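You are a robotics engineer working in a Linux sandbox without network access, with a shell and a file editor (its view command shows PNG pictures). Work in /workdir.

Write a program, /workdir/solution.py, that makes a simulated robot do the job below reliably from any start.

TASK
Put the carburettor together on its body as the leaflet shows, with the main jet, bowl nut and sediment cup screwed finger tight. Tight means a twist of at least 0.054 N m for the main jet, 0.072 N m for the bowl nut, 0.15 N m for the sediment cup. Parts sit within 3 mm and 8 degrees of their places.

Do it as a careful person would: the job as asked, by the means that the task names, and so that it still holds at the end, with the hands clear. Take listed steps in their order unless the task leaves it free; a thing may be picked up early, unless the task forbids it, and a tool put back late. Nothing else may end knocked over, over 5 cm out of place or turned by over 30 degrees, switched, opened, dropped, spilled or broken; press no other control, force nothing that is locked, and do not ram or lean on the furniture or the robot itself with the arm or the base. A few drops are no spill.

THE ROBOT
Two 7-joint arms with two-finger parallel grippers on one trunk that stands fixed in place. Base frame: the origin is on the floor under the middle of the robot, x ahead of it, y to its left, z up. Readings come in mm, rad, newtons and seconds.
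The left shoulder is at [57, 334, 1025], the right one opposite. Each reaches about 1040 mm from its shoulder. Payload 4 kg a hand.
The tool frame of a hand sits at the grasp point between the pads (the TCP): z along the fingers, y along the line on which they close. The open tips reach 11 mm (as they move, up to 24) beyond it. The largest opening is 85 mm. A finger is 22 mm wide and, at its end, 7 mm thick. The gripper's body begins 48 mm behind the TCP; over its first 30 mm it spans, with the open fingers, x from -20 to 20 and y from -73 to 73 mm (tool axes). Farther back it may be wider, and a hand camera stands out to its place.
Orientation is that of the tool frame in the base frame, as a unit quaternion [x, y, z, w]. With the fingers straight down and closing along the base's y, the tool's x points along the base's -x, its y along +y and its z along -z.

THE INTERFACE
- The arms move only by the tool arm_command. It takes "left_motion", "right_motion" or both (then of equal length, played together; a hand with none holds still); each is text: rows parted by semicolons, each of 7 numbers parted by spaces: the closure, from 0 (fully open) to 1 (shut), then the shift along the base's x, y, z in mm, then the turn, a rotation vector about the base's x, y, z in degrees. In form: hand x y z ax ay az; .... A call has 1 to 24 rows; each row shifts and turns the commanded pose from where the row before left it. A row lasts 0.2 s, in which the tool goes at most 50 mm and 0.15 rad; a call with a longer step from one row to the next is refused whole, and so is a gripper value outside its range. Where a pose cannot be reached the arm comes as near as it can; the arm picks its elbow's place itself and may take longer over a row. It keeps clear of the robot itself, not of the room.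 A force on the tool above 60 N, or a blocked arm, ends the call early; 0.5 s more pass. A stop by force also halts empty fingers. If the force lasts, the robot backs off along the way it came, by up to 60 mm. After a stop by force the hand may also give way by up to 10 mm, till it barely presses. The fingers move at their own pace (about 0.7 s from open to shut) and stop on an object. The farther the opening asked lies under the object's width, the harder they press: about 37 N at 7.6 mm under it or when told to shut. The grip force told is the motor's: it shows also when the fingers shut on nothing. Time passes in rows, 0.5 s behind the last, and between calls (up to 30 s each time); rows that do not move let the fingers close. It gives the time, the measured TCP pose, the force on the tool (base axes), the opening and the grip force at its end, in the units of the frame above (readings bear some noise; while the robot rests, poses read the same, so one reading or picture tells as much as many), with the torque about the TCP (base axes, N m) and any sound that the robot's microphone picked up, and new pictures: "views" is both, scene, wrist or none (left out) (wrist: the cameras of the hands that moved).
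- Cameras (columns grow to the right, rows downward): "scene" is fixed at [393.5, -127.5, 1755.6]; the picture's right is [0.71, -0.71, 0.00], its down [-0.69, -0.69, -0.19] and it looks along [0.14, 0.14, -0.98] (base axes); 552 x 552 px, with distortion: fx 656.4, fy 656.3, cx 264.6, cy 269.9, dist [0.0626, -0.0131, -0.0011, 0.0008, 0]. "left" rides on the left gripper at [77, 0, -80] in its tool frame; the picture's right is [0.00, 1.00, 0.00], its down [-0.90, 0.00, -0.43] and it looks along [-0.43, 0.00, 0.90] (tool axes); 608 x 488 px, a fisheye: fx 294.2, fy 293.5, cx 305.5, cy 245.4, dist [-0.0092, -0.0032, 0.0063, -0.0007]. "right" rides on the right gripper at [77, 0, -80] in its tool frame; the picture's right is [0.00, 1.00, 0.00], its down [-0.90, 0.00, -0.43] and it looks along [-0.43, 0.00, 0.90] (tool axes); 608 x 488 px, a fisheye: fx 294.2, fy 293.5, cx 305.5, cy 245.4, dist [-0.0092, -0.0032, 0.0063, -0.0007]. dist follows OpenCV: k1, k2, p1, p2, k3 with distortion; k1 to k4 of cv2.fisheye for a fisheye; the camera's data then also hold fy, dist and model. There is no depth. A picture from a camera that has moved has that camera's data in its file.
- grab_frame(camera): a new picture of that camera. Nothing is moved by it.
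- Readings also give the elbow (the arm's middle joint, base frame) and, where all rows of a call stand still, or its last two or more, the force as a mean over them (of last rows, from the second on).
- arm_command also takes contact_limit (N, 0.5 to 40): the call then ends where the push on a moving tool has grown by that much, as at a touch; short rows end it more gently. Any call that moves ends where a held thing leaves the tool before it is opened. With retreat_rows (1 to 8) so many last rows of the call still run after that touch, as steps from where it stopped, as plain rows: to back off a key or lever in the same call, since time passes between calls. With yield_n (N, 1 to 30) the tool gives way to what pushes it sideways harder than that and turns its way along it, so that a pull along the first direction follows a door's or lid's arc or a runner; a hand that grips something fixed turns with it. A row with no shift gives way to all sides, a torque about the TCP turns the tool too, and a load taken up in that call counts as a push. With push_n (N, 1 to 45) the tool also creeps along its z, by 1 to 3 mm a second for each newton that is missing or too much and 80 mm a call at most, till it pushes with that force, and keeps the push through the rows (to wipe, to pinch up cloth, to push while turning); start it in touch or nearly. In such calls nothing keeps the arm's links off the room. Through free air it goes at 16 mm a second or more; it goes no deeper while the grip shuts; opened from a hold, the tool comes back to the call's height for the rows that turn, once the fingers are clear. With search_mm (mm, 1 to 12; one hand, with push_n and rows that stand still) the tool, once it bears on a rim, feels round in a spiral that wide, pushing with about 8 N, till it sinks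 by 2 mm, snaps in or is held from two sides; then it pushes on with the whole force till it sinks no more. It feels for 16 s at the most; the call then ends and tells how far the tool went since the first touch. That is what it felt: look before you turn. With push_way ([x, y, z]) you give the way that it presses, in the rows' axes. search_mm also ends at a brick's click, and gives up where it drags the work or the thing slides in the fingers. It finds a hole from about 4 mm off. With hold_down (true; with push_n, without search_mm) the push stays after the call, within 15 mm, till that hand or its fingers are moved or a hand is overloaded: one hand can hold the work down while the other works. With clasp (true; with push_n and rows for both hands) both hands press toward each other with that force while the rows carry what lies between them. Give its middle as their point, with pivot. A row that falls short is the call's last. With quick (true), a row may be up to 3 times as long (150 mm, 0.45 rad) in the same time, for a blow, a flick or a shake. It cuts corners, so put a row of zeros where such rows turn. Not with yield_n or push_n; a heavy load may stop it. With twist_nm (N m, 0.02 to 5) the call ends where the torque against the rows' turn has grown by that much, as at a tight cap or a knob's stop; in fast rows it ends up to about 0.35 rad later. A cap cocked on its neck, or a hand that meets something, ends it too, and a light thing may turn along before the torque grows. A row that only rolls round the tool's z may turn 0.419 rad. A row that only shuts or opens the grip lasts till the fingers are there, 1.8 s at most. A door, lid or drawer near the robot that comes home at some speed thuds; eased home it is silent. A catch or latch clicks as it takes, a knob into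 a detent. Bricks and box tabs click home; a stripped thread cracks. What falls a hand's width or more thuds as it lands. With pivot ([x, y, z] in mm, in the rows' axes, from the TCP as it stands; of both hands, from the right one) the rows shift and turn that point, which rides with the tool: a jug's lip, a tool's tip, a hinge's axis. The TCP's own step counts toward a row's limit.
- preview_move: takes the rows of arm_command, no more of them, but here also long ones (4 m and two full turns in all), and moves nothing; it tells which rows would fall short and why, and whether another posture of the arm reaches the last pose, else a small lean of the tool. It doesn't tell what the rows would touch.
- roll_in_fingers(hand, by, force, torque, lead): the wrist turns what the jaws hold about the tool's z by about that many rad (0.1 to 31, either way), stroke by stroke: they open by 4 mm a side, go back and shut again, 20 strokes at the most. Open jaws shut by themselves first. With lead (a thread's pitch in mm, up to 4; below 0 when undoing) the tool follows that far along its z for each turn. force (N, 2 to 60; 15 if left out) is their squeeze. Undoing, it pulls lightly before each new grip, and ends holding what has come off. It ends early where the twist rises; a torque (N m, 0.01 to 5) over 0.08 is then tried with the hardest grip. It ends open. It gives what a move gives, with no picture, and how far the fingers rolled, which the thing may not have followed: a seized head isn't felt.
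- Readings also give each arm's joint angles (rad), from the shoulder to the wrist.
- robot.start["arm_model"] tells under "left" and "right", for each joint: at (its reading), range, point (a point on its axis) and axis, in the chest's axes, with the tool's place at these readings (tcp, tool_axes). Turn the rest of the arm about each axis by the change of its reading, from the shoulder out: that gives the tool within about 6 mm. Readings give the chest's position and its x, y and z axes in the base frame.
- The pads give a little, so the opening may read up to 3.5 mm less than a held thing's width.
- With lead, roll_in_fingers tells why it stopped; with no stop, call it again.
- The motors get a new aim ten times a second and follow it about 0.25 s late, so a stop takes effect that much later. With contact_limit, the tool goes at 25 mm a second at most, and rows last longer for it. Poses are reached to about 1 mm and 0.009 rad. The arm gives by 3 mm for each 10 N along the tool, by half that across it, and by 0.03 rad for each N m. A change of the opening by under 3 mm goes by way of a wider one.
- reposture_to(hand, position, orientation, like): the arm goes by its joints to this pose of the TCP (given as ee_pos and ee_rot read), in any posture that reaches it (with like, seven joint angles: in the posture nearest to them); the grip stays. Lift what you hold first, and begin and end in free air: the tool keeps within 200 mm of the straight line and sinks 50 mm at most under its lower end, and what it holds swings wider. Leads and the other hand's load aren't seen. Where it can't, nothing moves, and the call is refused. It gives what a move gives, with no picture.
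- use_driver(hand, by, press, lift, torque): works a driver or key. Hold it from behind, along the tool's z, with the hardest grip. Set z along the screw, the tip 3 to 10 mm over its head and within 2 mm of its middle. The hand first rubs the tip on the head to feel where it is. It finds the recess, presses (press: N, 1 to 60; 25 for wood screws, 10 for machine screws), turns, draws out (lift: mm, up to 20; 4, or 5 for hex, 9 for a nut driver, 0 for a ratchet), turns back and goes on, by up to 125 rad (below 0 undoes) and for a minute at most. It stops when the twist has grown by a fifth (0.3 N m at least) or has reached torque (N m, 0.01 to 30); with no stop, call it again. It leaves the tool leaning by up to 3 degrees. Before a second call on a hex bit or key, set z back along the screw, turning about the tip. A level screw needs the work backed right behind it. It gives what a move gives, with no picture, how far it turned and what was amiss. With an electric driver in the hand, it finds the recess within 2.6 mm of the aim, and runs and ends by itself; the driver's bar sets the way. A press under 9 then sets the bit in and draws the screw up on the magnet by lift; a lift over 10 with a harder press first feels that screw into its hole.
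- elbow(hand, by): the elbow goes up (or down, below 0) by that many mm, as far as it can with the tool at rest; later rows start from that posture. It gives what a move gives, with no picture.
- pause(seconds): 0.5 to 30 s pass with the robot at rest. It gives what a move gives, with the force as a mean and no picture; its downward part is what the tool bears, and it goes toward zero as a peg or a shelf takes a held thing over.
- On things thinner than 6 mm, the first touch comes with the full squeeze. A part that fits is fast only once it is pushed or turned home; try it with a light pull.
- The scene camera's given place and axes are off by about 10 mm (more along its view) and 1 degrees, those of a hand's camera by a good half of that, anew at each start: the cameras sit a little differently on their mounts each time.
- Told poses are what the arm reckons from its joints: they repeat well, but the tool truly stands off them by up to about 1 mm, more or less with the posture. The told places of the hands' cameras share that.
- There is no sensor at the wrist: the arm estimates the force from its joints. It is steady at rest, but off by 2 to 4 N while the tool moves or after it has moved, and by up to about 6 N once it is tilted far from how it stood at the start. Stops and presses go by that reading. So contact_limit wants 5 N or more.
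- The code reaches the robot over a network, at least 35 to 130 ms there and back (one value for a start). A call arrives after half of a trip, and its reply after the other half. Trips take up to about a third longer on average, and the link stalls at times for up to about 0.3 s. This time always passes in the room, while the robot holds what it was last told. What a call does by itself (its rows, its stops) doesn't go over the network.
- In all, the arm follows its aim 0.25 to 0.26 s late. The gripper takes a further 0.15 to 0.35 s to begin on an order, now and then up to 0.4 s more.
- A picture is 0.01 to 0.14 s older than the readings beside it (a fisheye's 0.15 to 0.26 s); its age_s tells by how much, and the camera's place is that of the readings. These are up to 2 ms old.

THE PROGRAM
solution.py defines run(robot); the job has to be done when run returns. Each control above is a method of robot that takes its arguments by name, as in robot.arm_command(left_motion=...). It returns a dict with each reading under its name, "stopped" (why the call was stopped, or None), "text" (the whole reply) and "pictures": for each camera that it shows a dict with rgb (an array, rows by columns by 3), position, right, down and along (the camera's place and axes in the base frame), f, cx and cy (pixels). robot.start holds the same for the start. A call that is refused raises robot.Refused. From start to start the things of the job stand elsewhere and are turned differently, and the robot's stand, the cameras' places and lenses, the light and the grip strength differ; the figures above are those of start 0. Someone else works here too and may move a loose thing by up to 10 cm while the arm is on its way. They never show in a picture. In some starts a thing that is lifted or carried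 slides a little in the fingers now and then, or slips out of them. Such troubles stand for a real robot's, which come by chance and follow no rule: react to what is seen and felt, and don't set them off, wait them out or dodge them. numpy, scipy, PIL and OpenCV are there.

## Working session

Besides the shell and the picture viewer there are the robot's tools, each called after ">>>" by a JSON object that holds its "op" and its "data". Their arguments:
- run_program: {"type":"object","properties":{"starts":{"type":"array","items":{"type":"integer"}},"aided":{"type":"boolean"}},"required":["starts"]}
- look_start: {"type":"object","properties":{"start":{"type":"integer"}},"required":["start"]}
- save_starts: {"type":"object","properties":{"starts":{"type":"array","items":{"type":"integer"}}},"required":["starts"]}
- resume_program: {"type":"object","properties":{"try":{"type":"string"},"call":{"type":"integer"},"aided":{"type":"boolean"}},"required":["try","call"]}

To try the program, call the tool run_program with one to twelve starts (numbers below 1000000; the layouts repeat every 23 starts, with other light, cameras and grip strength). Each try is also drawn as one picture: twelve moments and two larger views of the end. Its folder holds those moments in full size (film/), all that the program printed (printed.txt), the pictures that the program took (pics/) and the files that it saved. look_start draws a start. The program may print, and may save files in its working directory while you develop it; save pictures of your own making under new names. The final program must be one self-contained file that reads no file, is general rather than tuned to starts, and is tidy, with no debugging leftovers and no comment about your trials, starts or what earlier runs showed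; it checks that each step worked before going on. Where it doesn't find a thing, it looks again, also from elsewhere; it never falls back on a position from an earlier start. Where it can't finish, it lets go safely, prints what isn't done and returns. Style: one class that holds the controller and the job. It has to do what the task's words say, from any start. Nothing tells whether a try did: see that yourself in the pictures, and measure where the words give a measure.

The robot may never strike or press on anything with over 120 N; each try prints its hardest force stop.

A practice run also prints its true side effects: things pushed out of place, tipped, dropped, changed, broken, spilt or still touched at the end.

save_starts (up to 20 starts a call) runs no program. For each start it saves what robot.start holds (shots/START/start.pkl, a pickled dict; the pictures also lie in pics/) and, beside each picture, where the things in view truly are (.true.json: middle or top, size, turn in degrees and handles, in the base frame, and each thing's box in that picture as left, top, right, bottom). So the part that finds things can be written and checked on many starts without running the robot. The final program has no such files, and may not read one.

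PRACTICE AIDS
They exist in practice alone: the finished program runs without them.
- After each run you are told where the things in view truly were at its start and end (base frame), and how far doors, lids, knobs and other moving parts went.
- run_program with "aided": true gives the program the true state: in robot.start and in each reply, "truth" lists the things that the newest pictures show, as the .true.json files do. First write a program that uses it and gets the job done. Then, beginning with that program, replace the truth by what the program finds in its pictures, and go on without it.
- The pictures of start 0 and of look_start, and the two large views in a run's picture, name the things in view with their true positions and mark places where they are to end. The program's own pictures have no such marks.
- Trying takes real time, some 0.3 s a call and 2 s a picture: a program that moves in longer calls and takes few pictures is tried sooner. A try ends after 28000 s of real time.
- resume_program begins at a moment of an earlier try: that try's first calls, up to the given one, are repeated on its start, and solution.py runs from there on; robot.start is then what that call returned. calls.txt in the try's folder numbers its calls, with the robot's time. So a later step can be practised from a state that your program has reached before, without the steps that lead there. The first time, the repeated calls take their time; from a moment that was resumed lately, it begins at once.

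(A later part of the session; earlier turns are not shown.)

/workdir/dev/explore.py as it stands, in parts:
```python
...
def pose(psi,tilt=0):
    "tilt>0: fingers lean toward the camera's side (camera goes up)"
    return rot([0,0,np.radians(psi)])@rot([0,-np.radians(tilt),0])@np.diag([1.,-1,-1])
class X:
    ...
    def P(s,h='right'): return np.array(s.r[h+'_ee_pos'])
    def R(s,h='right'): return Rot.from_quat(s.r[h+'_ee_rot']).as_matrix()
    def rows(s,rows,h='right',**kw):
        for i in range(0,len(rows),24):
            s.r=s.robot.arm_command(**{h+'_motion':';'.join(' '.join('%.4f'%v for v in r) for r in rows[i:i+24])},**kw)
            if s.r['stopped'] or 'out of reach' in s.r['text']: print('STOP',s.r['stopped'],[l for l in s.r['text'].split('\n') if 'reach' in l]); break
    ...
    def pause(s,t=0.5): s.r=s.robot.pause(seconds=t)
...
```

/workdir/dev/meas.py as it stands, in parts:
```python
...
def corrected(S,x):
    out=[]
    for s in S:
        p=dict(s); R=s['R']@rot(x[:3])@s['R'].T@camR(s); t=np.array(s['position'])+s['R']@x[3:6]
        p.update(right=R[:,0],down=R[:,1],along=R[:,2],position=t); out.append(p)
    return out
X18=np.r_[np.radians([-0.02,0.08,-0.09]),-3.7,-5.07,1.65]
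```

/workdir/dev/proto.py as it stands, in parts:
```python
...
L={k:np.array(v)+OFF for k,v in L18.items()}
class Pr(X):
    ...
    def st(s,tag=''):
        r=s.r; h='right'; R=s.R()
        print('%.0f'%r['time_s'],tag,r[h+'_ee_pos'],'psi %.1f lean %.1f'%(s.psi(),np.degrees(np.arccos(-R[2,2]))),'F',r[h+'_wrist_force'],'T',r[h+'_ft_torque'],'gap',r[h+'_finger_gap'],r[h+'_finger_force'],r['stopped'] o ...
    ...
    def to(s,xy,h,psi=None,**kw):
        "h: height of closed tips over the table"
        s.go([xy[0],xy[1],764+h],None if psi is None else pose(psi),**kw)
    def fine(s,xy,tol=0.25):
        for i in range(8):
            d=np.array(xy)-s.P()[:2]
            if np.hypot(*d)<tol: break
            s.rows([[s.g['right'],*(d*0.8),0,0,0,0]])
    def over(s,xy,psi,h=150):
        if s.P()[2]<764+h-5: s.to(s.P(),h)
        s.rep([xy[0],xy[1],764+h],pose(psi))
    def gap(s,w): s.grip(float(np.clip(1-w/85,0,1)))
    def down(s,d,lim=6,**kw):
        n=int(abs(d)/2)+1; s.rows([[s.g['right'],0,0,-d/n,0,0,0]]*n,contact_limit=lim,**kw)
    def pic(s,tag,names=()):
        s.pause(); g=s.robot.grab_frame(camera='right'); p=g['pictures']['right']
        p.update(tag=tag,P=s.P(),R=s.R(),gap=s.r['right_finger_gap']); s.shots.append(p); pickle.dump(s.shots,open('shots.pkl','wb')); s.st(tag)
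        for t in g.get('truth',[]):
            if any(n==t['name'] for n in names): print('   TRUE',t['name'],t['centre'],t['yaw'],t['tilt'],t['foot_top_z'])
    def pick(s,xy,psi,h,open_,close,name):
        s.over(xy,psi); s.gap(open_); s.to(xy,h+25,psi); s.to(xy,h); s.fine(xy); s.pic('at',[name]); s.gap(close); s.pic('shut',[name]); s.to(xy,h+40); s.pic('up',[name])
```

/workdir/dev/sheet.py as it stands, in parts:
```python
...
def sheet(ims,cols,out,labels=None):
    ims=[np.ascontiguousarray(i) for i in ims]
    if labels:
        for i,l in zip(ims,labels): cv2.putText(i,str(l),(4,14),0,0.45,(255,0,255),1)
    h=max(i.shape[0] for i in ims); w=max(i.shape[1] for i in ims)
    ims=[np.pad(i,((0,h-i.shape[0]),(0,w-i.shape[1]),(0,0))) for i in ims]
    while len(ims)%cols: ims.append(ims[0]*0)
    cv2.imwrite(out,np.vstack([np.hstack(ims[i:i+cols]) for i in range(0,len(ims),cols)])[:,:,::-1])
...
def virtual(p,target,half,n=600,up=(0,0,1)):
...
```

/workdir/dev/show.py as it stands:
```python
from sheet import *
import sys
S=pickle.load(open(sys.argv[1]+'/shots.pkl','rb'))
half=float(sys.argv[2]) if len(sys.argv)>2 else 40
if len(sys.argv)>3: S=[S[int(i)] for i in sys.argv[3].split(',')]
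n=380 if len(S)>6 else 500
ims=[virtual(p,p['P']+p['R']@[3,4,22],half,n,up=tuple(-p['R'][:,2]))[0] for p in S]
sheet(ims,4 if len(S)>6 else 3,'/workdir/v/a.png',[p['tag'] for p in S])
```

```bash
cd /workdir; cat runs/009_start18/log.txt
```

```text
0.07
   TEXT: fingers rolled: 0.035 | strokes: 2 | stopped: the twist at the wrist rose to the torque asked for
204 rolled [505.4, -405.3, 850.3] psi -116.8 lean 0.1 F [0.9, -0.6, -0.8] T [0.06, 0.18, -0.27] gap 19.1 0.1 
   TRUE main jet [505.0, -405.0, 829.0] -28.0 0 [815.0, 843.0]
0.08
   TEXT: fingers rolled: 0.035 | strokes: 2 | stopped: the twist at the wrist rose to the torque asked for
217 rolled [505.5, -405.2, 850.5] psi -120.3 lean 0.1 F [-0.9, 0.7, -0.4] T [-0.21, -0.03, -0.1] gap 19.1 0.1 
   TRUE main jet [505.0, -405.0, 829.0] -30.0 0 [815.0, 843.0]
0.1
   TEXT: fingers rolled: 0.035 | strokes: 2 | stopped: the twist at the wrist rose to the torque asked for
230 rolled [505.6, -405.1, 850.5] psi -121.9 lean 0.1 F [-0.4, 0.5, -1.8] T [-0.14, -0.06, -0.15] gap 19.1 0.0 
   TRUE main jet [505.0, -405.0, 829.0] -30.0 0 [815.0, 843.0]
0.14
   TEXT: fingers rolled: 0.035 | strokes: 2 | stopped: the twist at the wrist rose to the torque asked for
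242 rolled [505.6, -405.1, 850.5] psi -125.3 lean 0.1 F [-0.6, -0.9, -0.3] T [0.04, -0.08, -0.06] gap 19.1 0.1 
   TRUE main jet [505.0, -405.0, 829.0] -30.0 0 [815.0, 843.0]
0.2
   TEXT: fingers rolled: 1.501 | strokes: 2
251 rolled [506.0, -405.1, 850.7] psi 148.9 lean 0.3 F [-1.1, -0.3, -2.2] T [-0.06, -0.18, -0.05] gap 19.5 0.0 
   TRUE main jet [505.0, -405.0, 829.0] -30.0 0 [815.0, 843.0]
0.3
   TEXT: fingers rolled: 1.501 | strokes: 2
274 rolled [504.8, -405.1, 850.8] psi -177.1 lean 0.3 F [-0.1, -0.7, 0.1] T [-0.05, -0.02, -0.1] gap 21.1 0.1 
   TRUE main jet [505.0, -405.0, 829.0] -30.0 0 [815.0, 843.0]
0.45
   TEXT: fingers rolled: 1.501 | strokes: 2
289 rolled [505.2, -405.1, 850.8] psi 157.2 lean 0.5 F [-0.3, -1.0, -0.6] T [0.19, -0.03, -0.17] gap 19.1 0.0 
   TRUE main jet [505.0, -405.0, 829.0] -30.0 0 [815.0, 843.0]
0.7
   TEXT: fingers rolled: 1.501 | strokes: 2
311 rolled [504.9, -405.1, 851.3] psi -168.8 lean 0.8 F [0.4, -0.1, 0.1] T [-0.06, 0.06, -0.06] gap 20.7 0.0 
   TRUE main jet [505.0, -405.0, 829.0] -30.0 0 [815.0, 843.0]
```

```bash
cd /workdir; cat > solution.py <<'EOF'
import sys; sys.path.insert(0,'/workdir/dev')
from proto import *
def run(robot):
    x=Pr(robot); x.g['right']=1-19/85
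    N='float needle'; o=np.array([-4,0])
    x.pick(L['needle']+o,0,16,20,0,N)
    x.over(L['seat']+o,0); x.to(L['seat']+o,100,0); x.to(L['seat']+o,88); x.fine(L['seat']+o); x.pic('above',[N])
    x.down(7); x.pic('down',[N]); x.fine(L['seat']+o); x.st('fine')
    x.gap(7); x.pic('open',[N]); x.gap(14); x.to(L['seat']+o,120); x.pic('up',[N])
EOF
```

```text
(no output)
```

>>> {"op": "resume_program", "data": {"try": "009_start18", "call": 90, "aided": true}}

```text
start 18: the program ran to its end; ended at 269 s after 42 calls; force stops 0; side effects: none; picture: runs/010_start18/film.png
truly, at the start (base frame, mm): emulsion tube middle [425.0, -86.0, 750.0], turned 176.0 degrees; float needle middle [362.0, -418.0, 750.0], turned -148.0 degrees; float middle [371.0, -473.0, 748.0], turned 20.0 degrees; hinge pin middle [386.0, -357.0, 755.0], turned -82.0 degrees; bowl seal middle [386.0, -603.0, 759.0], turned -59.0 degrees; float bowl middle [530.0, -653.0, 755.0], turned -161.0 degrees; fibre washer middle [490.0, -183.0, 761.0], turned -86.0 degrees; fuel strainer middle [364.0, -168.0, 751.0], turned 28.0 degrees; cup seal middle [496.0, -262.0, 761.0], turned -86.0 degrees; main jet middle [476.0, -74.0, 754.0], turned 4.0 degrees; bowl nut middle [336.0, -263.0, 745.0], turned -138.0 degrees; sediment cup middle [556.0, -745.0, 756.0], turned 43.0 degrees; seal board middle [386.0, -603.0, 749.0], turned -59.0 degrees; notched rest middle [385.0, -357.0, 747.0], turned -82.0 degrees; jet board middle [465.0, -205.0, 750.0], turned -86.0 degrees; carburettor leaflet middle [690.0, -409.0, 873.0], turned -90.0 degrees
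truly, at the end (base frame, mm): float needle middle [361.0, -412.0, 743.0], turned -160.0 degrees; float middle [371.0, -473.0, 748.0], turned 20.0 degrees; hinge pin middle [386.0, -357.0, 755.0], turned -82.0 degrees; bowl seal middle [386.0, -603.0, 759.0], turned -59.0 degrees; float bowl middle [530.0, -653.0, 755.0], turned -161.0 degrees; fibre washer middle [490.0, -183.0, 761.0], turned -86.0 degrees; fuel strainer middle [364.0, -168.0, 751.0], turned 28.0 degrees; cup seal middle [496.0, -262.0, 761.0], turned -86.0 degrees; main jet middle [505.0, -405.0, 829.0], turned -30.0 degrees; bowl nut middle [336.0, -263.0, 745.0], turned -138.0 degrees; sediment cup middle [556.0, -745.0, 756.0], turned 43.0 degrees; notched rest middle [385.0, -357.0, 747.0], turned -82.0 degrees; carburettor leaflet middle [690.0, -409.0, 873.0], turned -90.0 degrees; jet board middle [465.0, -205.0, 750.0], turned -86.0 degrees; seal board middle [386.0, -603.0, 749.0], turned -59.0 degrees; door lever middle [716.0, 262.0, 1021.0], turned to -0.0 degrees (shut 0.0, open 40.0)
truly, parts that move: door lever turns from 0 (shut) to 40 (open) degrees: -0 at the start, -0 to -0 on the way, -0 at the end
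```

```bash
cd /workdir; cat runs/010_start18/log.txt; python dev/show.py runs/010_start18; tail -2 runs/010_start18/calls.txt
```

```text
243 at [357.6, -418.5, 780.5] psi -0.1 lean 0.2 F [-0.8, -0.5, -0.4] T [0.1, -0.09, -0.14] gap 19.1 0.2 
   TRUE float needle [362.0, -418.0, 750.0] -148.0 0 [740.0, 760.0]
245 shut [357.6, -418.5, 780.5] psi -0.1 lean 0.1 F [-0.7, -0.2, 0.3] T [0.04, -0.08, -0.11] gap 5.5 19.7 
   TRUE float needle [362.0, -418.0, 750.0] -148.0 1 [740.0, 760.0]
247 up [357.5, -418.3, 819.8] psi -0.1 lean 0.0 F [1.5, -0.1, -1.3] T [-0.03, 0.15, -0.17] gap 0.0 16.1 
   TRUE float needle [361.0, -412.0, 743.0] -160.0 90 [739.0, 746.0]
STOP stopped in row 1 (right hand): the held thing left the tool; the commanded pose is now the measured one []
259 above [485.2, -405.4, 851.7] psi -0.1 lean 0.1 F [-0.9, -0.9, 0.2] T [0.09, -0.05, -0.15] gap 0.0 16.1 
   TRUE float needle [361.0, -412.0, 743.0] -160.0 90 [739.0, 746.0]
261 down [486.0, -405.3, 845.5] psi 0.0 lean 0.0 F [-0.2, 0.3, 2.2] T [-0.03, 0.03, -0.18] gap 0.0 16.5 
   TRUE float needle [361.0, -412.0, 743.0] -160.0 90 [739.0, 746.0]
263 fine [485.5, -405.2, 845.5] psi 0.0 lean 0.1 F [1.0, 0.4, 1.5] T [-0.01, -0.13, -0.15] gap 0.0 16.0 
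266 open [484.8, -406.2, 846.9] psi -0.1 lean 0.2 F [0.9, 0.6, 4.4] T [-0.14, 0.17, -0.15] gap 5.9 0.1 
   TRUE float needle [361.0, -412.0, 743.0] -160.0 90 [739.0, 746.0]
269 up [485.0, -404.9, 881.6] psi -0.1 lean 0.2 F [1.2, 0.4, 0.1] T [-0.09, 0.11, -0.12] gap 13.7 0.0 
   TRUE float needle [361.0, -412.0, 743.0] -160.0 90 [739.0, 746.0]
131 269.2 s pause
132 269.3 s grab_frame
```

View /workdir/v/a.png

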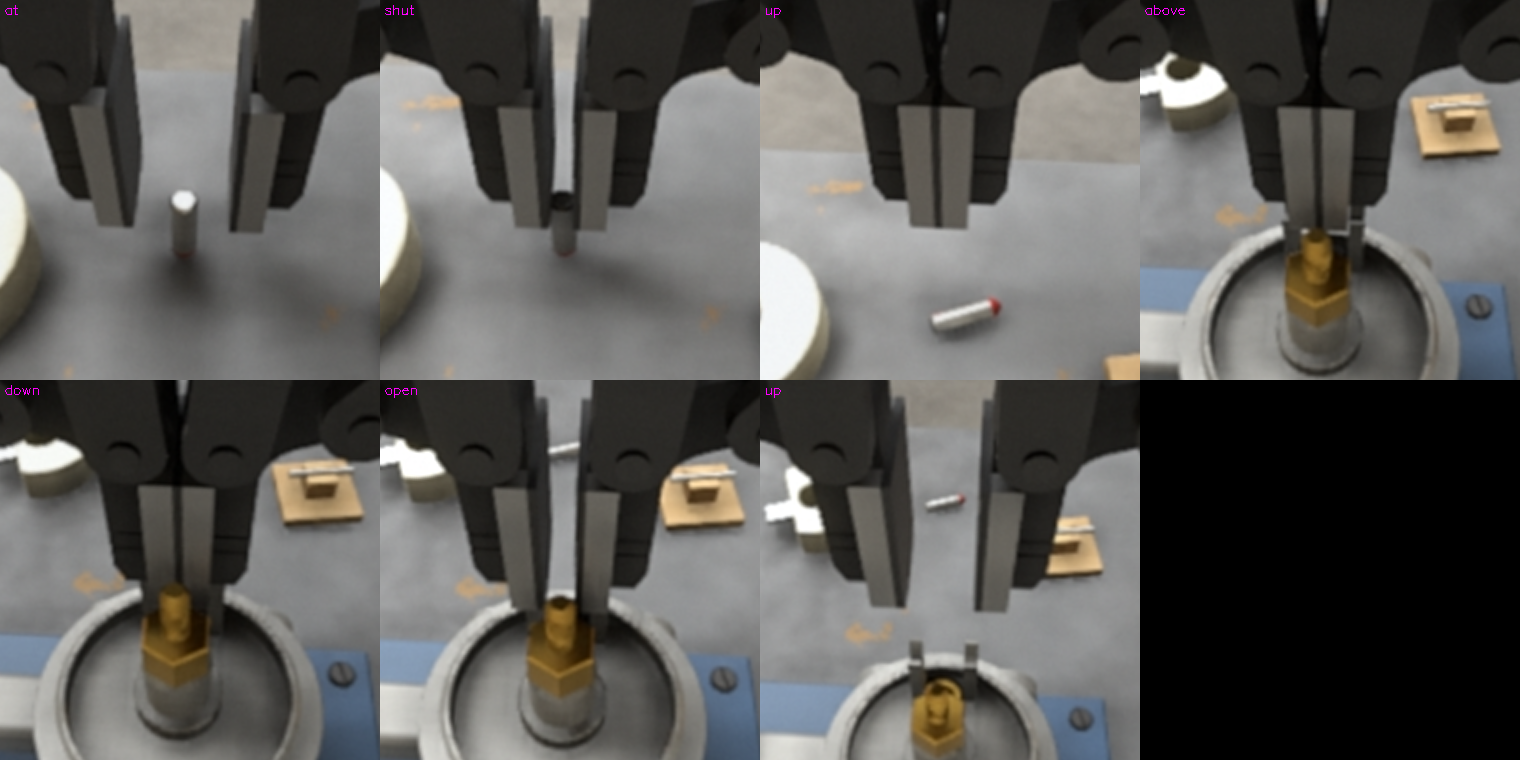

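```bash
cd /workdir; grep -n "" runs/010_start18/calls.txt | sed -n '90,112p' | cut -c1-100 | tr '\n' ';'; cat > solution.py <<'EOF'
import sys; sys.path.insert(0,'/workdir/dev')
from proto import *
def run(robot):
    x=Pr(robot); x.g['right']=1-20/85
    N='float needle'; o=np.array([-4,0]); p=L['needle']+o
    for h,w in ((13,0),(14,0),(15,2),(15,0),(16,2),(16,0),(17,2)):
        print('test',h,w)
        x.to(p,h,0); x.fine(p); x.gap(w); x.pic('shut',[N]); x.to(p,h+2); x.pause(3); x.to(p,h+20,step=4); x.pause(3); x.pic('up',[N])
        if x.r['right_finger_gap']<4: break
        x.to(p,h+2,step=4); x.down(3,5); x.gap(16)
EOF
```

```text
90:90 229.5 s pause;91:91 230.5 s arm_command;92:92 236.7 s reposture_to;93:93 237.5 s arm_command;94:94 238.7 s arm_command;95:95 239.4 s arm_command;96:96 240.2 s arm_command;97:97 240.9 s arm_command;98:98 241.7 s arm_command;99:99 242.8 s pause;100:100 242.8 s grab_frame;101:101 244.0 s arm_command;102:102 245.0 s pause;103:103 245.1 s grab_frame;104:104 245.9 s arm_command;105:105 246.9 s pause;106:106 247.0 s grab_frame;107:107 247.7 s arm_command;108:108 249.9 s reposture_to;109:109 250.8 s arm_command;110:110 251.6 s arm_command;111:111 252.3 s arm_command;112:112 253.1 s arm_command;
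```

>>> {"op": "resume_program", "data": {"try": "010_start18", "call": 99, "aided": true}}

```text
start 18: the program ran to its end; ended at 393 s after 128 calls; force stops 0; side effects: none; picture: runs/011_start18/film.png
truly, at the start (base frame, mm): emulsion tube middle [425.0, -86.0, 750.0], turned 176.0 degrees; float needle middle [362.0, -418.0, 750.0], turned -148.0 degrees; float middle [371.0, -473.0, 748.0], turned 20.0 degrees; hinge pin middle [386.0, -357.0, 755.0], turned -82.0 degrees; bowl seal middle [386.0, -603.0, 759.0], turned -59.0 degrees; float bowl middle [530.0, -653.0, 755.0], turned -161.0 degrees; fibre washer middle [490.0, -183.0, 761.0], turned -86.0 degrees; fuel strainer middle [364.0, -168.0, 751.0], turned 28.0 degrees; cup seal middle [496.0, -262.0, 761.0], turned -86.0 degrees; main jet middle [476.0, -74.0, 754.0], turned 4.0 degrees; bowl nut middle [336.0, -263.0, 745.0], turned -138.0 degrees; sediment cup middle [556.0, -745.0, 756.0], turned 43.0 degrees; seal board middle [386.0, -603.0, 749.0], turned -59.0 degrees; notched rest middle [385.0, -357.0, 747.0], turned -82.0 degrees; jet board middle [465.0, -205.0, 750.0], turned -86.0 degrees; carburettor leaflet middle [690.0, -409.0, 873.0], turned -90.0 degrees
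truly, at the end (base frame, mm): float needle middle [368.0, -408.0, 743.0], turned 159.0 degrees; float middle [371.0, -473.0, 748.0], turned 20.0 degrees; hinge pin middle [386.0, -357.0, 755.0], turned -82.0 degrees; bowl seal middle [386.0, -603.0, 759.0], turned -59.0 degrees; float bowl middle [530.0, -653.0, 755.0], turned -161.0 degrees; fibre washer middle [490.0, -183.0, 761.0], turned -86.0 degrees; fuel strainer middle [364.0, -168.0, 751.0], turned 28.0 degrees; cup seal middle [496.0, -262.0, 761.0], turned -86.0 degrees; main jet middle [505.0, -405.0, 829.0], turned -30.0 degrees; bowl nut middle [336.0, -263.0, 745.0], turned -138.0 degrees; sediment cup middle [556.0, -745.0, 756.0], turned 43.0 degrees; notched rest middle [385.0, -357.0, 747.0], turned -82.0 degrees; seal board middle [386.0, -603.0, 749.0], turned -59.0 degrees; jet board middle [465.0, -205.0, 750.0], turned -86.0 degrees; carburettor leaflet middle [690.0, -409.0, 873.0], turned -90.0 degrees; door lever middle [716.0, 262.0, 1021.0], turned to -0.0 degrees (shut 0.0, open 40.0)
truly, parts that move: door lever turns from 0 (shut) to 40 (open) degrees: -0 at the start, -0 to -0 on the way, -0 at the end
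```

```bash
cd /workdir; cat runs/011_start18/log.txt | cut -c1-170; python dev/show.py runs/011_start18 25
```

```text
test 13 0
252 shut [356.6, -418.6, 777.2] psi 0.5 lean 0.1 F [0.4, -1.0, -1.6] T [0.16, 0.1, -0.11] gap 5.5 19.5 
   TRUE float needle [362.0, -418.0, 750.0] -148.0 2 [740.0, 760.0]
262 up [357.0, -418.3, 797.4] psi 0.5 lean 0.1 F [0.2, -1.5, -1.6] T [0.14, 0.02, -0.2] gap 5.5 19.3 
   TRUE float needle [362.0, -418.0, 770.0] -148.0 1 [760.0, 780.0]
STOP stopped in row 2 (right hand): the force on the tool changed by as much as was asked; the commanded pose now lies on the row's line, as far along as the tool got []
test 14 0
276 shut [357.1, -418.2, 778.0] psi -0.1 lean 0.5 F [0.0, -1.0, 0.0] T [0.01, 0.01, -0.12] gap 5.5 18.6 
   TRUE float needle [363.0, -418.0, 750.0] -148.0 2 [740.0, 760.0]
286 up [357.1, -418.5, 797.9] psi -0.1 lean 0.5 F [-0.1, -0.6, -3.0] T [-0.04, -0.09, -0.21] gap 5.5 19.4 
   TRUE float needle [363.0, -418.0, 769.0] -147.0 0 [759.0, 779.0]
STOP stopped in row 2 (right hand): the force on the tool changed by as much as was asked; the commanded pose now lies on the row's line, as far along as the tool got []
test 15 2
300 shut [356.8, -418.1, 778.9] psi -0.1 lean 0.1 F [0.6, 0.1, -1.2] T [-0.1, -0.02, -0.04] gap 5.5 19.7 
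   TRUE float needle [364.0, -418.0, 750.0] -147.0 2 [740.0, 760.0]
310 up [356.9, -418.4, 799.0] psi -0.1 lean 0.1 F [-1.2, -0.3, -1.8] T [-0.05, -0.26, 0.04] gap 5.5 19.2 
   TRUE float needle [364.0, -418.0, 770.0] -147.0 2 [760.0, 780.0]
STOP stopped in row 2 (right hand): the force on the tool changed by as much as was asked; the commanded pose now lies on the row's line, as far along as the tool got []
test 15 0
317 shut [357.4, -418.3, 779.0] psi -0.1 lean 0.1 F [0.5, -1.3, 2.0] T [0.17, 0.14, -0.21] gap 5.5 19.2 
   TRUE float needle [364.0, -418.0, 750.0] -147.0 2 [740.0, 760.0]
328 up [358.0, -418.7, 798.7] psi -0.1 lean 0.1 F [-1.9, -2.2, -1.7] T [0.25, -0.28, -0.18] gap 5.5 19.2 
   TRUE float needle [365.0, -419.0, 770.0] -147.0 2 [760.0, 780.0]
STOP stopped in row 2 (right hand): the force on the tool changed by as much as was asked; the commanded pose now lies on the row's line, as far along as the tool got []
test 16 2
335 shut [357.6, -418.5, 780.0] psi -0.1 lean 0.6 F [-1.0, -0.4, 0.0] T [0.03, -0.12, -0.08] gap 5.5 19.4 
   TRUE float needle [364.0, -418.0, 750.0] -147.0 1 [740.0, 760.0]
346 up [357.9, -418.3, 800.0] psi -0.1 lean 0.5 F [0.5, -0.7, -2.4] T [0.02, 0.11, -0.16] gap 5.5 18.7 
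   TRUE float needle [364.0, -418.0, 770.0] -147.0 1 [760.0, 780.0]
STOP stopped in row 2 (right hand): the force on the tool changed by as much as was asked; the commanded pose now lies on the row's line, as far along as the tool got []
test 16 0
359 shut [357.2, -418.6, 780.1] psi 0.3 lean 0.4 F [0.4, -0.5, -0.2] T [0.07, 0.03, -0.13] gap 5.5 19.2 
   TRUE float needle [364.0, -418.0, 750.0] -147.0 3 [740.0, 760.0]
369 up [357.6, -418.3, 799.6] psi 0.3 lean 0.4 F [0.2, -0.9, -1.8] T [0.01, 0.06, -0.17] gap 5.5 19.1 
   TRUE float needle [364.0, -418.0, 770.0] -147.0 3 [760.0, 780.0]
test 17 2
382 shut [356.5, -418.2, 781.6] psi -0.1 lean 0.3 F [-0.2, -0.8, -0.7] T [0.05, -0.01, -0.08] gap 2.0 0.1 
   TRUE float needle [368.0, -408.0, 743.0] 159.0 90 [739.0, 747.0]
STOP stopped in row 1 (right hand): the held thing left the tool; the commanded pose is now the measured one []
393 up [357.5, -418.5, 801.0] psi -0.1 lean 0.3 F [-0.2, -0.3, -0.1] T [0.0, 0.06, -0.13] gap 2.0 0.0 
   TRUE float needle [368.0, -408.0, 743.0] 159.0 90 [739.0, 747.0]
```

```bash
cd /workdir; cat > solution.py <<'EOF'
import sys; sys.path.insert(0,'/workdir/dev')
from proto import *
def run(robot):
    x=Pr(robot); x.g['right']=1-20/85
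    N='float needle'; o=np.array([-4,0]); p=L['needle']+o
    x.to(p,14.5,0); x.fine(p); x.gap(0); x.pic('shut',[N]); x.to(p,50,step=40); x.pic('up',[N]); x.to(p,130)
    p=L['seat']+o
    x.to(p,130); x.to(p,100,0); x.to(p,88); x.fine(p); x.pic('above',[N])
    x.to(p,84); x.fine(p); x.pic('down',[N])
    x.gap(7); x.pic('open',[N]); x.gap(14); x.to(p,120); x.pic('up',[N])
EOF
```

```text
(no output)
```

>>> {"op": "resume_program", "data": {"try": "010_start18", "call": 99, "aided": true}}

```text
start 18: the program ran to its end; ended at 273 s after 39 calls; force stops 0; side effects: none; picture: runs/012_start18/film.png
truly, at the start (base frame, mm): emulsion tube middle [425.0, -86.0, 750.0], turned 176.0 degrees; float needle middle [362.0, -418.0, 750.0], turned -148.0 degrees; float middle [371.0, -473.0, 748.0], turned 20.0 degrees; hinge pin middle [386.0, -357.0, 755.0], turned -82.0 degrees; bowl seal middle [386.0, -603.0, 759.0], turned -59.0 degrees; float bowl middle [530.0, -653.0, 755.0], turned -161.0 degrees; fibre washer middle [490.0, -183.0, 761.0], turned -86.0 degrees; fuel strainer middle [364.0, -168.0, 751.0], turned 28.0 degrees; cup seal middle [496.0, -262.0, 761.0], turned -86.0 degrees; main jet middle [476.0, -74.0, 754.0], turned 4.0 degrees; bowl nut middle [336.0, -263.0, 745.0], turned -138.0 degrees; sediment cup middle [556.0, -745.0, 756.0], turned 43.0 degrees; seal board middle [386.0, -603.0, 749.0], turned -59.0 degrees; notched rest middle [385.0, -357.0, 747.0], turned -82.0 degrees; jet board middle [465.0, -205.0, 750.0], turned -86.0 degrees; carburettor leaflet middle [690.0, -409.0, 873.0], turned -90.0 degrees
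truly, at the end (base frame, mm): float needle middle [492.0, -408.0, 810.0], turned -135.0 degrees; float middle [371.0, -473.0, 748.0], turned 20.0 degrees; hinge pin middle [386.0, -357.0, 755.0], turned -82.0 degrees; bowl seal middle [386.0, -603.0, 759.0], turned -59.0 degrees; float bowl middle [530.0, -653.0, 755.0], turned -161.0 degrees; fibre washer middle [490.0, -183.0, 761.0], turned -86.0 degrees; fuel strainer middle [364.0, -168.0, 751.0], turned 28.0 degrees; cup seal middle [496.0, -262.0, 761.0], turned -86.0 degrees; main jet middle [505.0, -405.0, 829.0], turned -30.0 degrees; bowl nut middle [336.0, -263.0, 745.0], turned -138.0 degrees; sediment cup middle [556.0, -745.0, 756.0], turned 43.0 degrees; notched rest middle [385.0, -357.0, 747.0], turned -82.0 degrees; carburettor leaflet middle [690.0, -409.0, 873.0], turned -90.0 degrees; jet board middle [465.0, -205.0, 750.0], turned -86.0 degrees; seal board middle [386.0, -603.0, 749.0], turned -59.0 degrees; door lever middle [716.0, 262.0, 1021.0], turned to -0.0 degrees (shut 0.0, open 40.0)
truly, parts that move: door lever turns from 0 (shut) to 40 (open) degrees: -0 at the start, -0 to -0 on the way, -0 at the end
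```

```bash
cd /workdir; cat runs/012_start18/log.txt | cut -c1-170; python dev/show.py runs/012_start18 35;  tail -n 12 runs/012_start18/calls.txt | tr '\n' ';'
```

```text
246 shut [357.6, -418.5, 778.4] psi 0.3 lean 0.2 F [-0.2, 0.8, 1.3] T [-0.19, -0.02, -0.01] gap 5.5 19.4 
   TRUE float needle [362.0, -418.0, 750.0] -148.0 1 [740.0, 760.0]
248 up [357.0, -418.0, 814.0] psi 0.3 lean 0.1 F [0.2, -0.7, -0.6] T [0.17, 0.03, -0.16] gap 5.5 18.9 
   TRUE float needle [361.0, -418.0, 786.0] -148.0 1 [775.0, 796.0]
259 above [485.6, -404.9, 851.9] psi -0.5 lean 0.3 F [-1.3, 0.9, 0.0] T [-0.16, -0.1, -0.16] gap 5.5 19.1 
   TRUE float needle [490.0, -405.0, 823.0] -149.0 1 [813.0, 833.0]
267 down [484.6, -405.1, 847.8] psi -0.5 lean 0.3 F [1.7, 0.1, 0.0] T [-0.14, 0.14, -0.05] gap 5.5 19.2 
   TRUE float needle [489.0, -404.0, 819.0] -149.0 1 [809.0, 829.0]
269 open [484.6, -405.1, 847.8] psi -0.5 lean 0.3 F [1.9, 0.4, -0.3] T [-0.13, 0.15, -0.05] gap 6.2 0.0 
   TRUE float needle [492.0, -408.0, 810.0] -135.0 37 [800.0, 820.0]
272 up [485.4, -405.0, 883.9] psi -0.5 lean 0.3 F [0.5, -0.4, -0.1] T [-0.03, 0.0, -0.13] gap 14.4 0.1 
   TRUE float needle [492.0, -408.0, 810.0] -135.0 37 [800.0, 820.0]
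127 264.3 s arm_command;128 265.0 s arm_command;129 265.8 s arm_command;130 266.9 s pause;131 266.9 s grab_frame;132 268.3 s arm_command;133 269.4 s pause;134 269.4 s grab_frame;135 270.6 s arm_command;136 271.4 s arm_command;137 272.4 s pause;138 272.5 s grab_frame;
```

View /workdir/v/a.png

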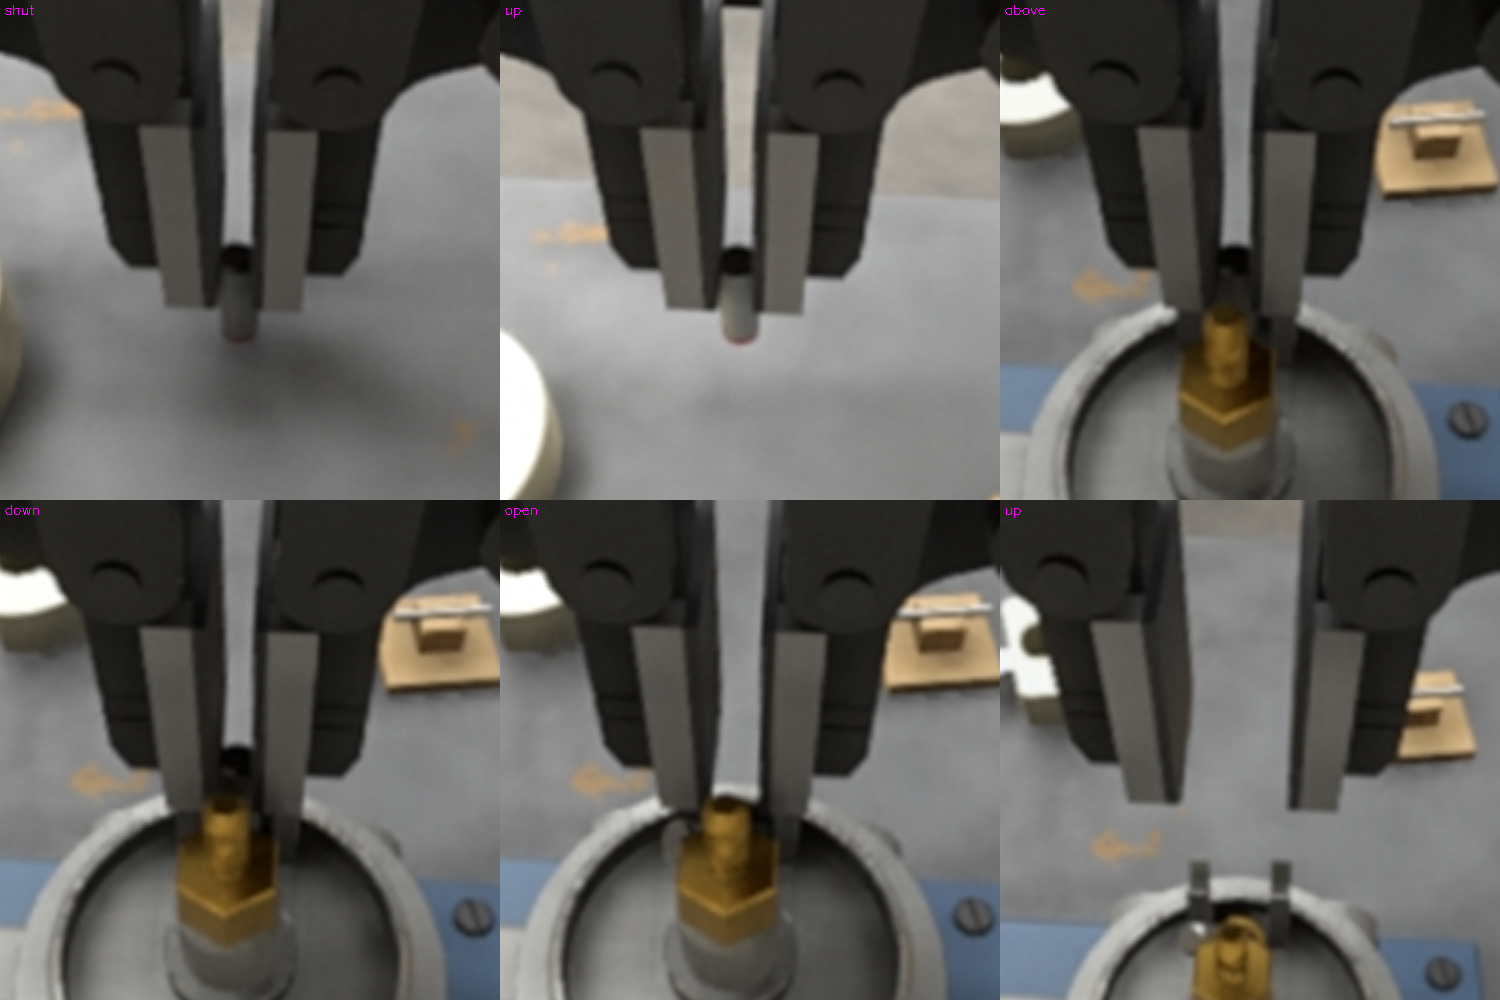

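```bash
cd /workdir/dev; cat > t1.py <<'EOF'
from meas import *
C=pickle.load(open('C18.pkl','rb'))
seat=np.array([489.35,-405.76,739.3+65])
ims=[]
for i in (4,10,14,15,17,18):
    im,pr=virtual(C[i],seat+[0,0,7],17,500)
    ims.append(im)
sheet(ims,3,'../v/a.png')
S=corrected(pickle.load(open('../runs/010_start18/shots.pkl','rb')),X18)
im,pr=virtual(S[2],(361,-412.5,742),14,500)
S2=corrected(pickle.load(open('../runs/011_start18/shots.pkl','rb')),X18)
im2,pr=virtual(S2[-2],(368,-408.5,742),14,500)
S3=corrected(pickle.load(open('../runs/012_start18/shots.pkl','rb')),X18)
im3,pr=virtual(S3[-1],seat+[0,0,7],17,500)
sheet([im,im2,im3],3,'../v/b.png')
EOF
python t1.py
```

```text
(no output)
```

View /workdir/v/a.png

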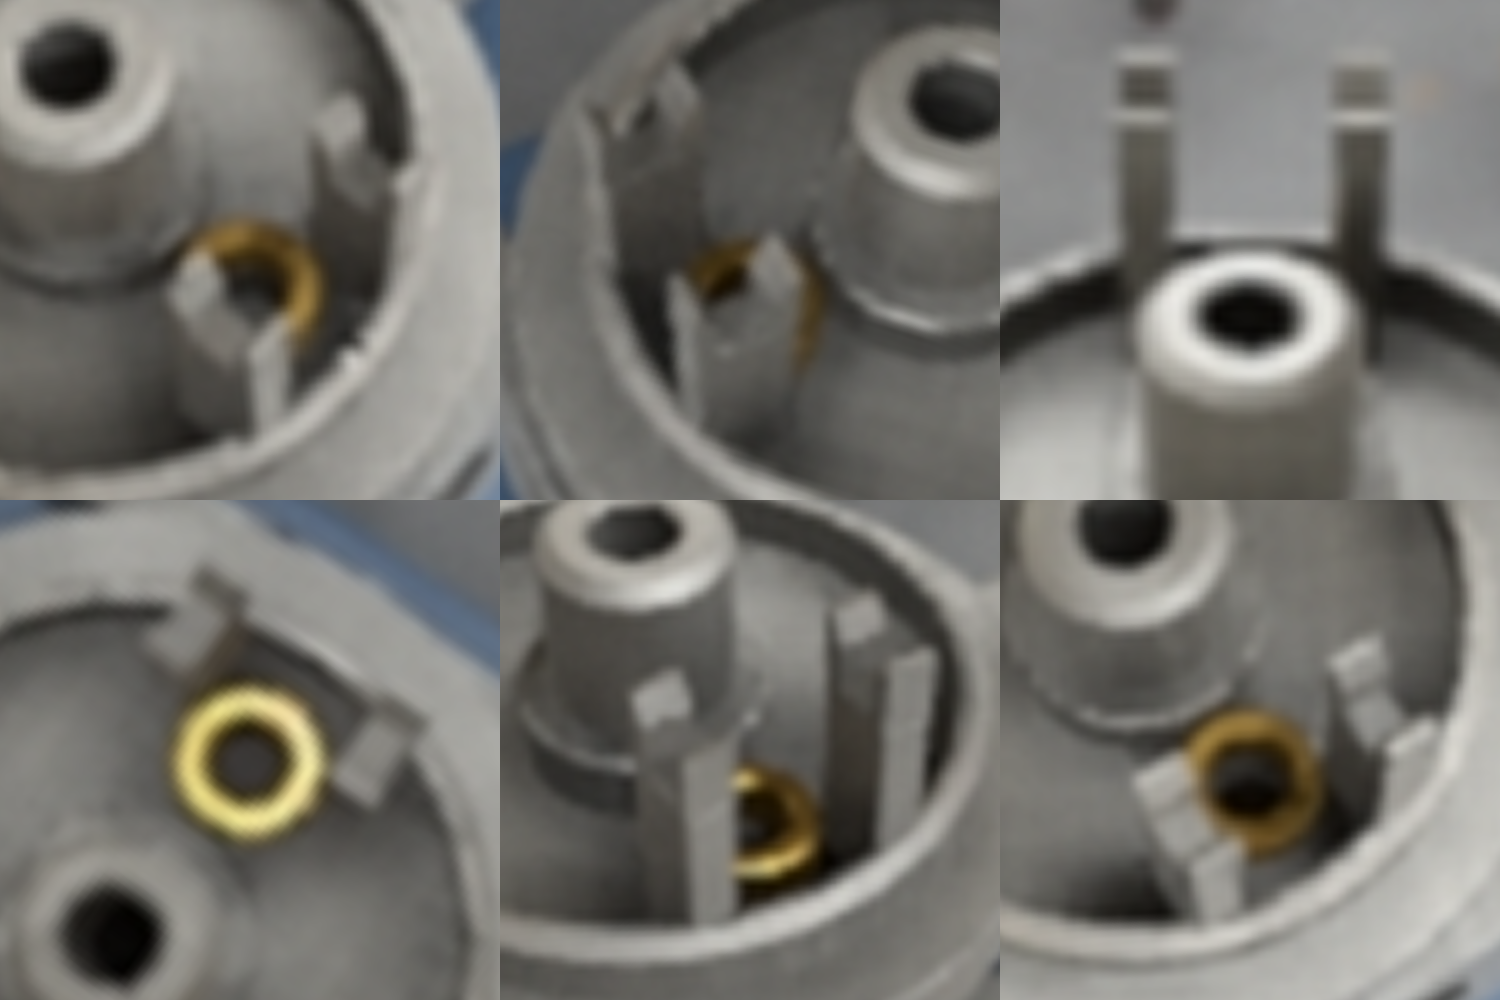

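View /workdir/v/b.png

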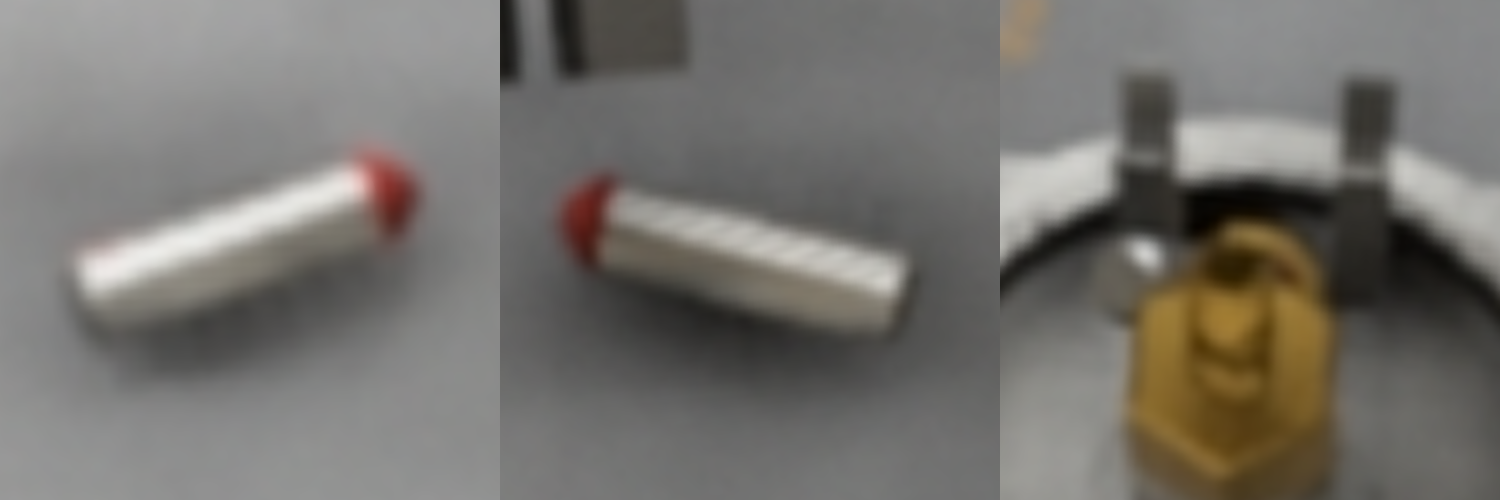

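```bash
cd /workdir; cat >> dev/proto.py <<'EOF'
    def exact(s,target,local,R,tol=0.12,ztol=0.35,n=60):
        "bring the tool point local to target by trying nearby aims"
        rng=np.random.default_rng(1); target=np.array(target,float); local=np.array(local,float)
        aim=np.zeros(6); mean=np.zeros(6)
        for i in range(n):
            e=target-(s.P()+s.R()@local); w=Rot.from_matrix(R@s.R().T).as_rotvec()
            if np.hypot(*e[:2])<tol and abs(e[2])<ztol: break
            mean+=(aim+np.r_[e-np.cross(w,s.R()@local),np.degrees(w)]-mean)/(i+1)
            new=mean+(i>0)*rng.uniform(-1,1,6)*[.4,.4,.2,.1,.1,.3]
            s.rows([[s.g['right'],*(new-aim)]]); aim=new
        print('exact',i,e.round(2),np.degrees(w).round(2))
EOF
cat > solution.py <<'EOF'
import sys; sys.path.insert(0,'/workdir/dev')
from proto import *
def run(robot):
    x=Pr(robot); x.g['right']=1
    N='float needle'; e=np.array([0,0])
    x.exact([*(L['seat']+e),740+69.2],[3.9,0,38.4],pose(0)); x.pic('down',[N])
    x.gap(7); x.pic('open',[N]); x.gap(14); x.to(x.P(),120); x.pic('up',[N])
EOF
```

```text
(no output)
```

>>> {"op": "resume_program", "data": {"try": "012_start18", "call": 130, "aided": true}}

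```text
start 18: the program ran to its end; ended at 320 s after 69 calls; force stops 0; side effects: none; picture: runs/013_start18/film.png
truly, at the start (base frame, mm): emulsion tube middle [425.0, -86.0, 750.0], turned 176.0 degrees; float needle middle [362.0, -418.0, 750.0], turned -148.0 degrees; float middle [371.0, -473.0, 748.0], turned 20.0 degrees; hinge pin middle [386.0, -357.0, 755.0], turned -82.0 degrees; bowl seal middle [386.0, -603.0, 759.0], turned -59.0 degrees; float bowl middle [530.0, -653.0, 755.0], turned -161.0 degrees; fibre washer middle [490.0, -183.0, 761.0], turned -86.0 degrees; fuel strainer middle [364.0, -168.0, 751.0], turned 28.0 degrees; cup seal middle [496.0, -262.0, 761.0], turned -86.0 degrees; main jet middle [476.0, -74.0, 754.0], turned 4.0 degrees; bowl nut middle [336.0, -263.0, 745.0], turned -138.0 degrees; sediment cup middle [556.0, -745.0, 756.0], turned 43.0 degrees; seal board middle [386.0, -603.0, 749.0], turned -59.0 degrees; notched rest middle [385.0, -357.0, 747.0], turned -82.0 degrees; jet board middle [465.0, -205.0, 750.0], turned -86.0 degrees; carburettor leaflet middle [690.0, -409.0, 873.0], turned -90.0 degrees
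truly, at the end (base frame, mm): float middle [371.0, -473.0, 748.0], turned 20.0 degrees; hinge pin middle [386.0, -357.0, 755.0], turned -82.0 degrees; bowl seal middle [386.0, -603.0, 759.0], turned -59.0 degrees; float bowl middle [530.0, -653.0, 755.0], turned -161.0 degrees; fibre washer middle [490.0, -183.0, 761.0], turned -86.0 degrees; fuel strainer middle [364.0, -168.0, 751.0], turned 28.0 degrees; cup seal middle [496.0, -262.0, 761.0], turned -86.0 degrees; main jet middle [505.0, -405.0, 829.0], turned -30.0 degrees; bowl nut middle [336.0, -263.0, 745.0], turned -138.0 degrees; sediment cup middle [556.0, -745.0, 756.0], turned 43.0 degrees; notched rest middle [385.0, -357.0, 747.0], turned -82.0 degrees; carburettor leaflet middle [690.0, -409.0, 873.0], turned -90.0 degrees; jet board middle [465.0, -205.0, 750.0], turned -86.0 degrees; seal board middle [386.0, -603.0, 749.0], turned -59.0 degrees; door lever middle [716.0, 262.0, 1021.0], turned to -0.0 degrees (shut 0.0, open 40.0)
truly, parts that move: door lever turns from 0 (shut) to 40 (open) degrees: -0 at the start, -0 to -0 on the way, -0 at the end
```

```bash
cd /workdir; cat runs/013_start18/log.txt | cut -c1-170; tail -n 3 runs/013_start18/calls.txt | tr '\n' ';'
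```

```text
exact 59 [0.27 0.04 0.79] [0.   0.11 0.23]
314 down [485.1, -405.3, 846.9] psi -0.2 lean 0.1 F [0.5, -0.8, 1.2] T [0.07, 0.07, -0.05] gap 5.5 18.9 
   TRUE float needle [489.0, -405.0, 819.0] -148.0 1 [809.0, 829.0]
316 open [485.1, -405.3, 846.9] psi -0.2 lean 0.1 F [0.4, -0.9, 1.7] T [0.09, 0.05, -0.06] gap 6.2 0.1 
320 up [485.3, -405.4, 884.8] psi -0.2 lean 0.1 F [-0.4, -0.7, -1.3] T [0.11, -0.03, -0.01] gap 14.4 0.0 
197 318.6 s arm_command;198 319.6 s pause;199 319.7 s grab_frame;
```

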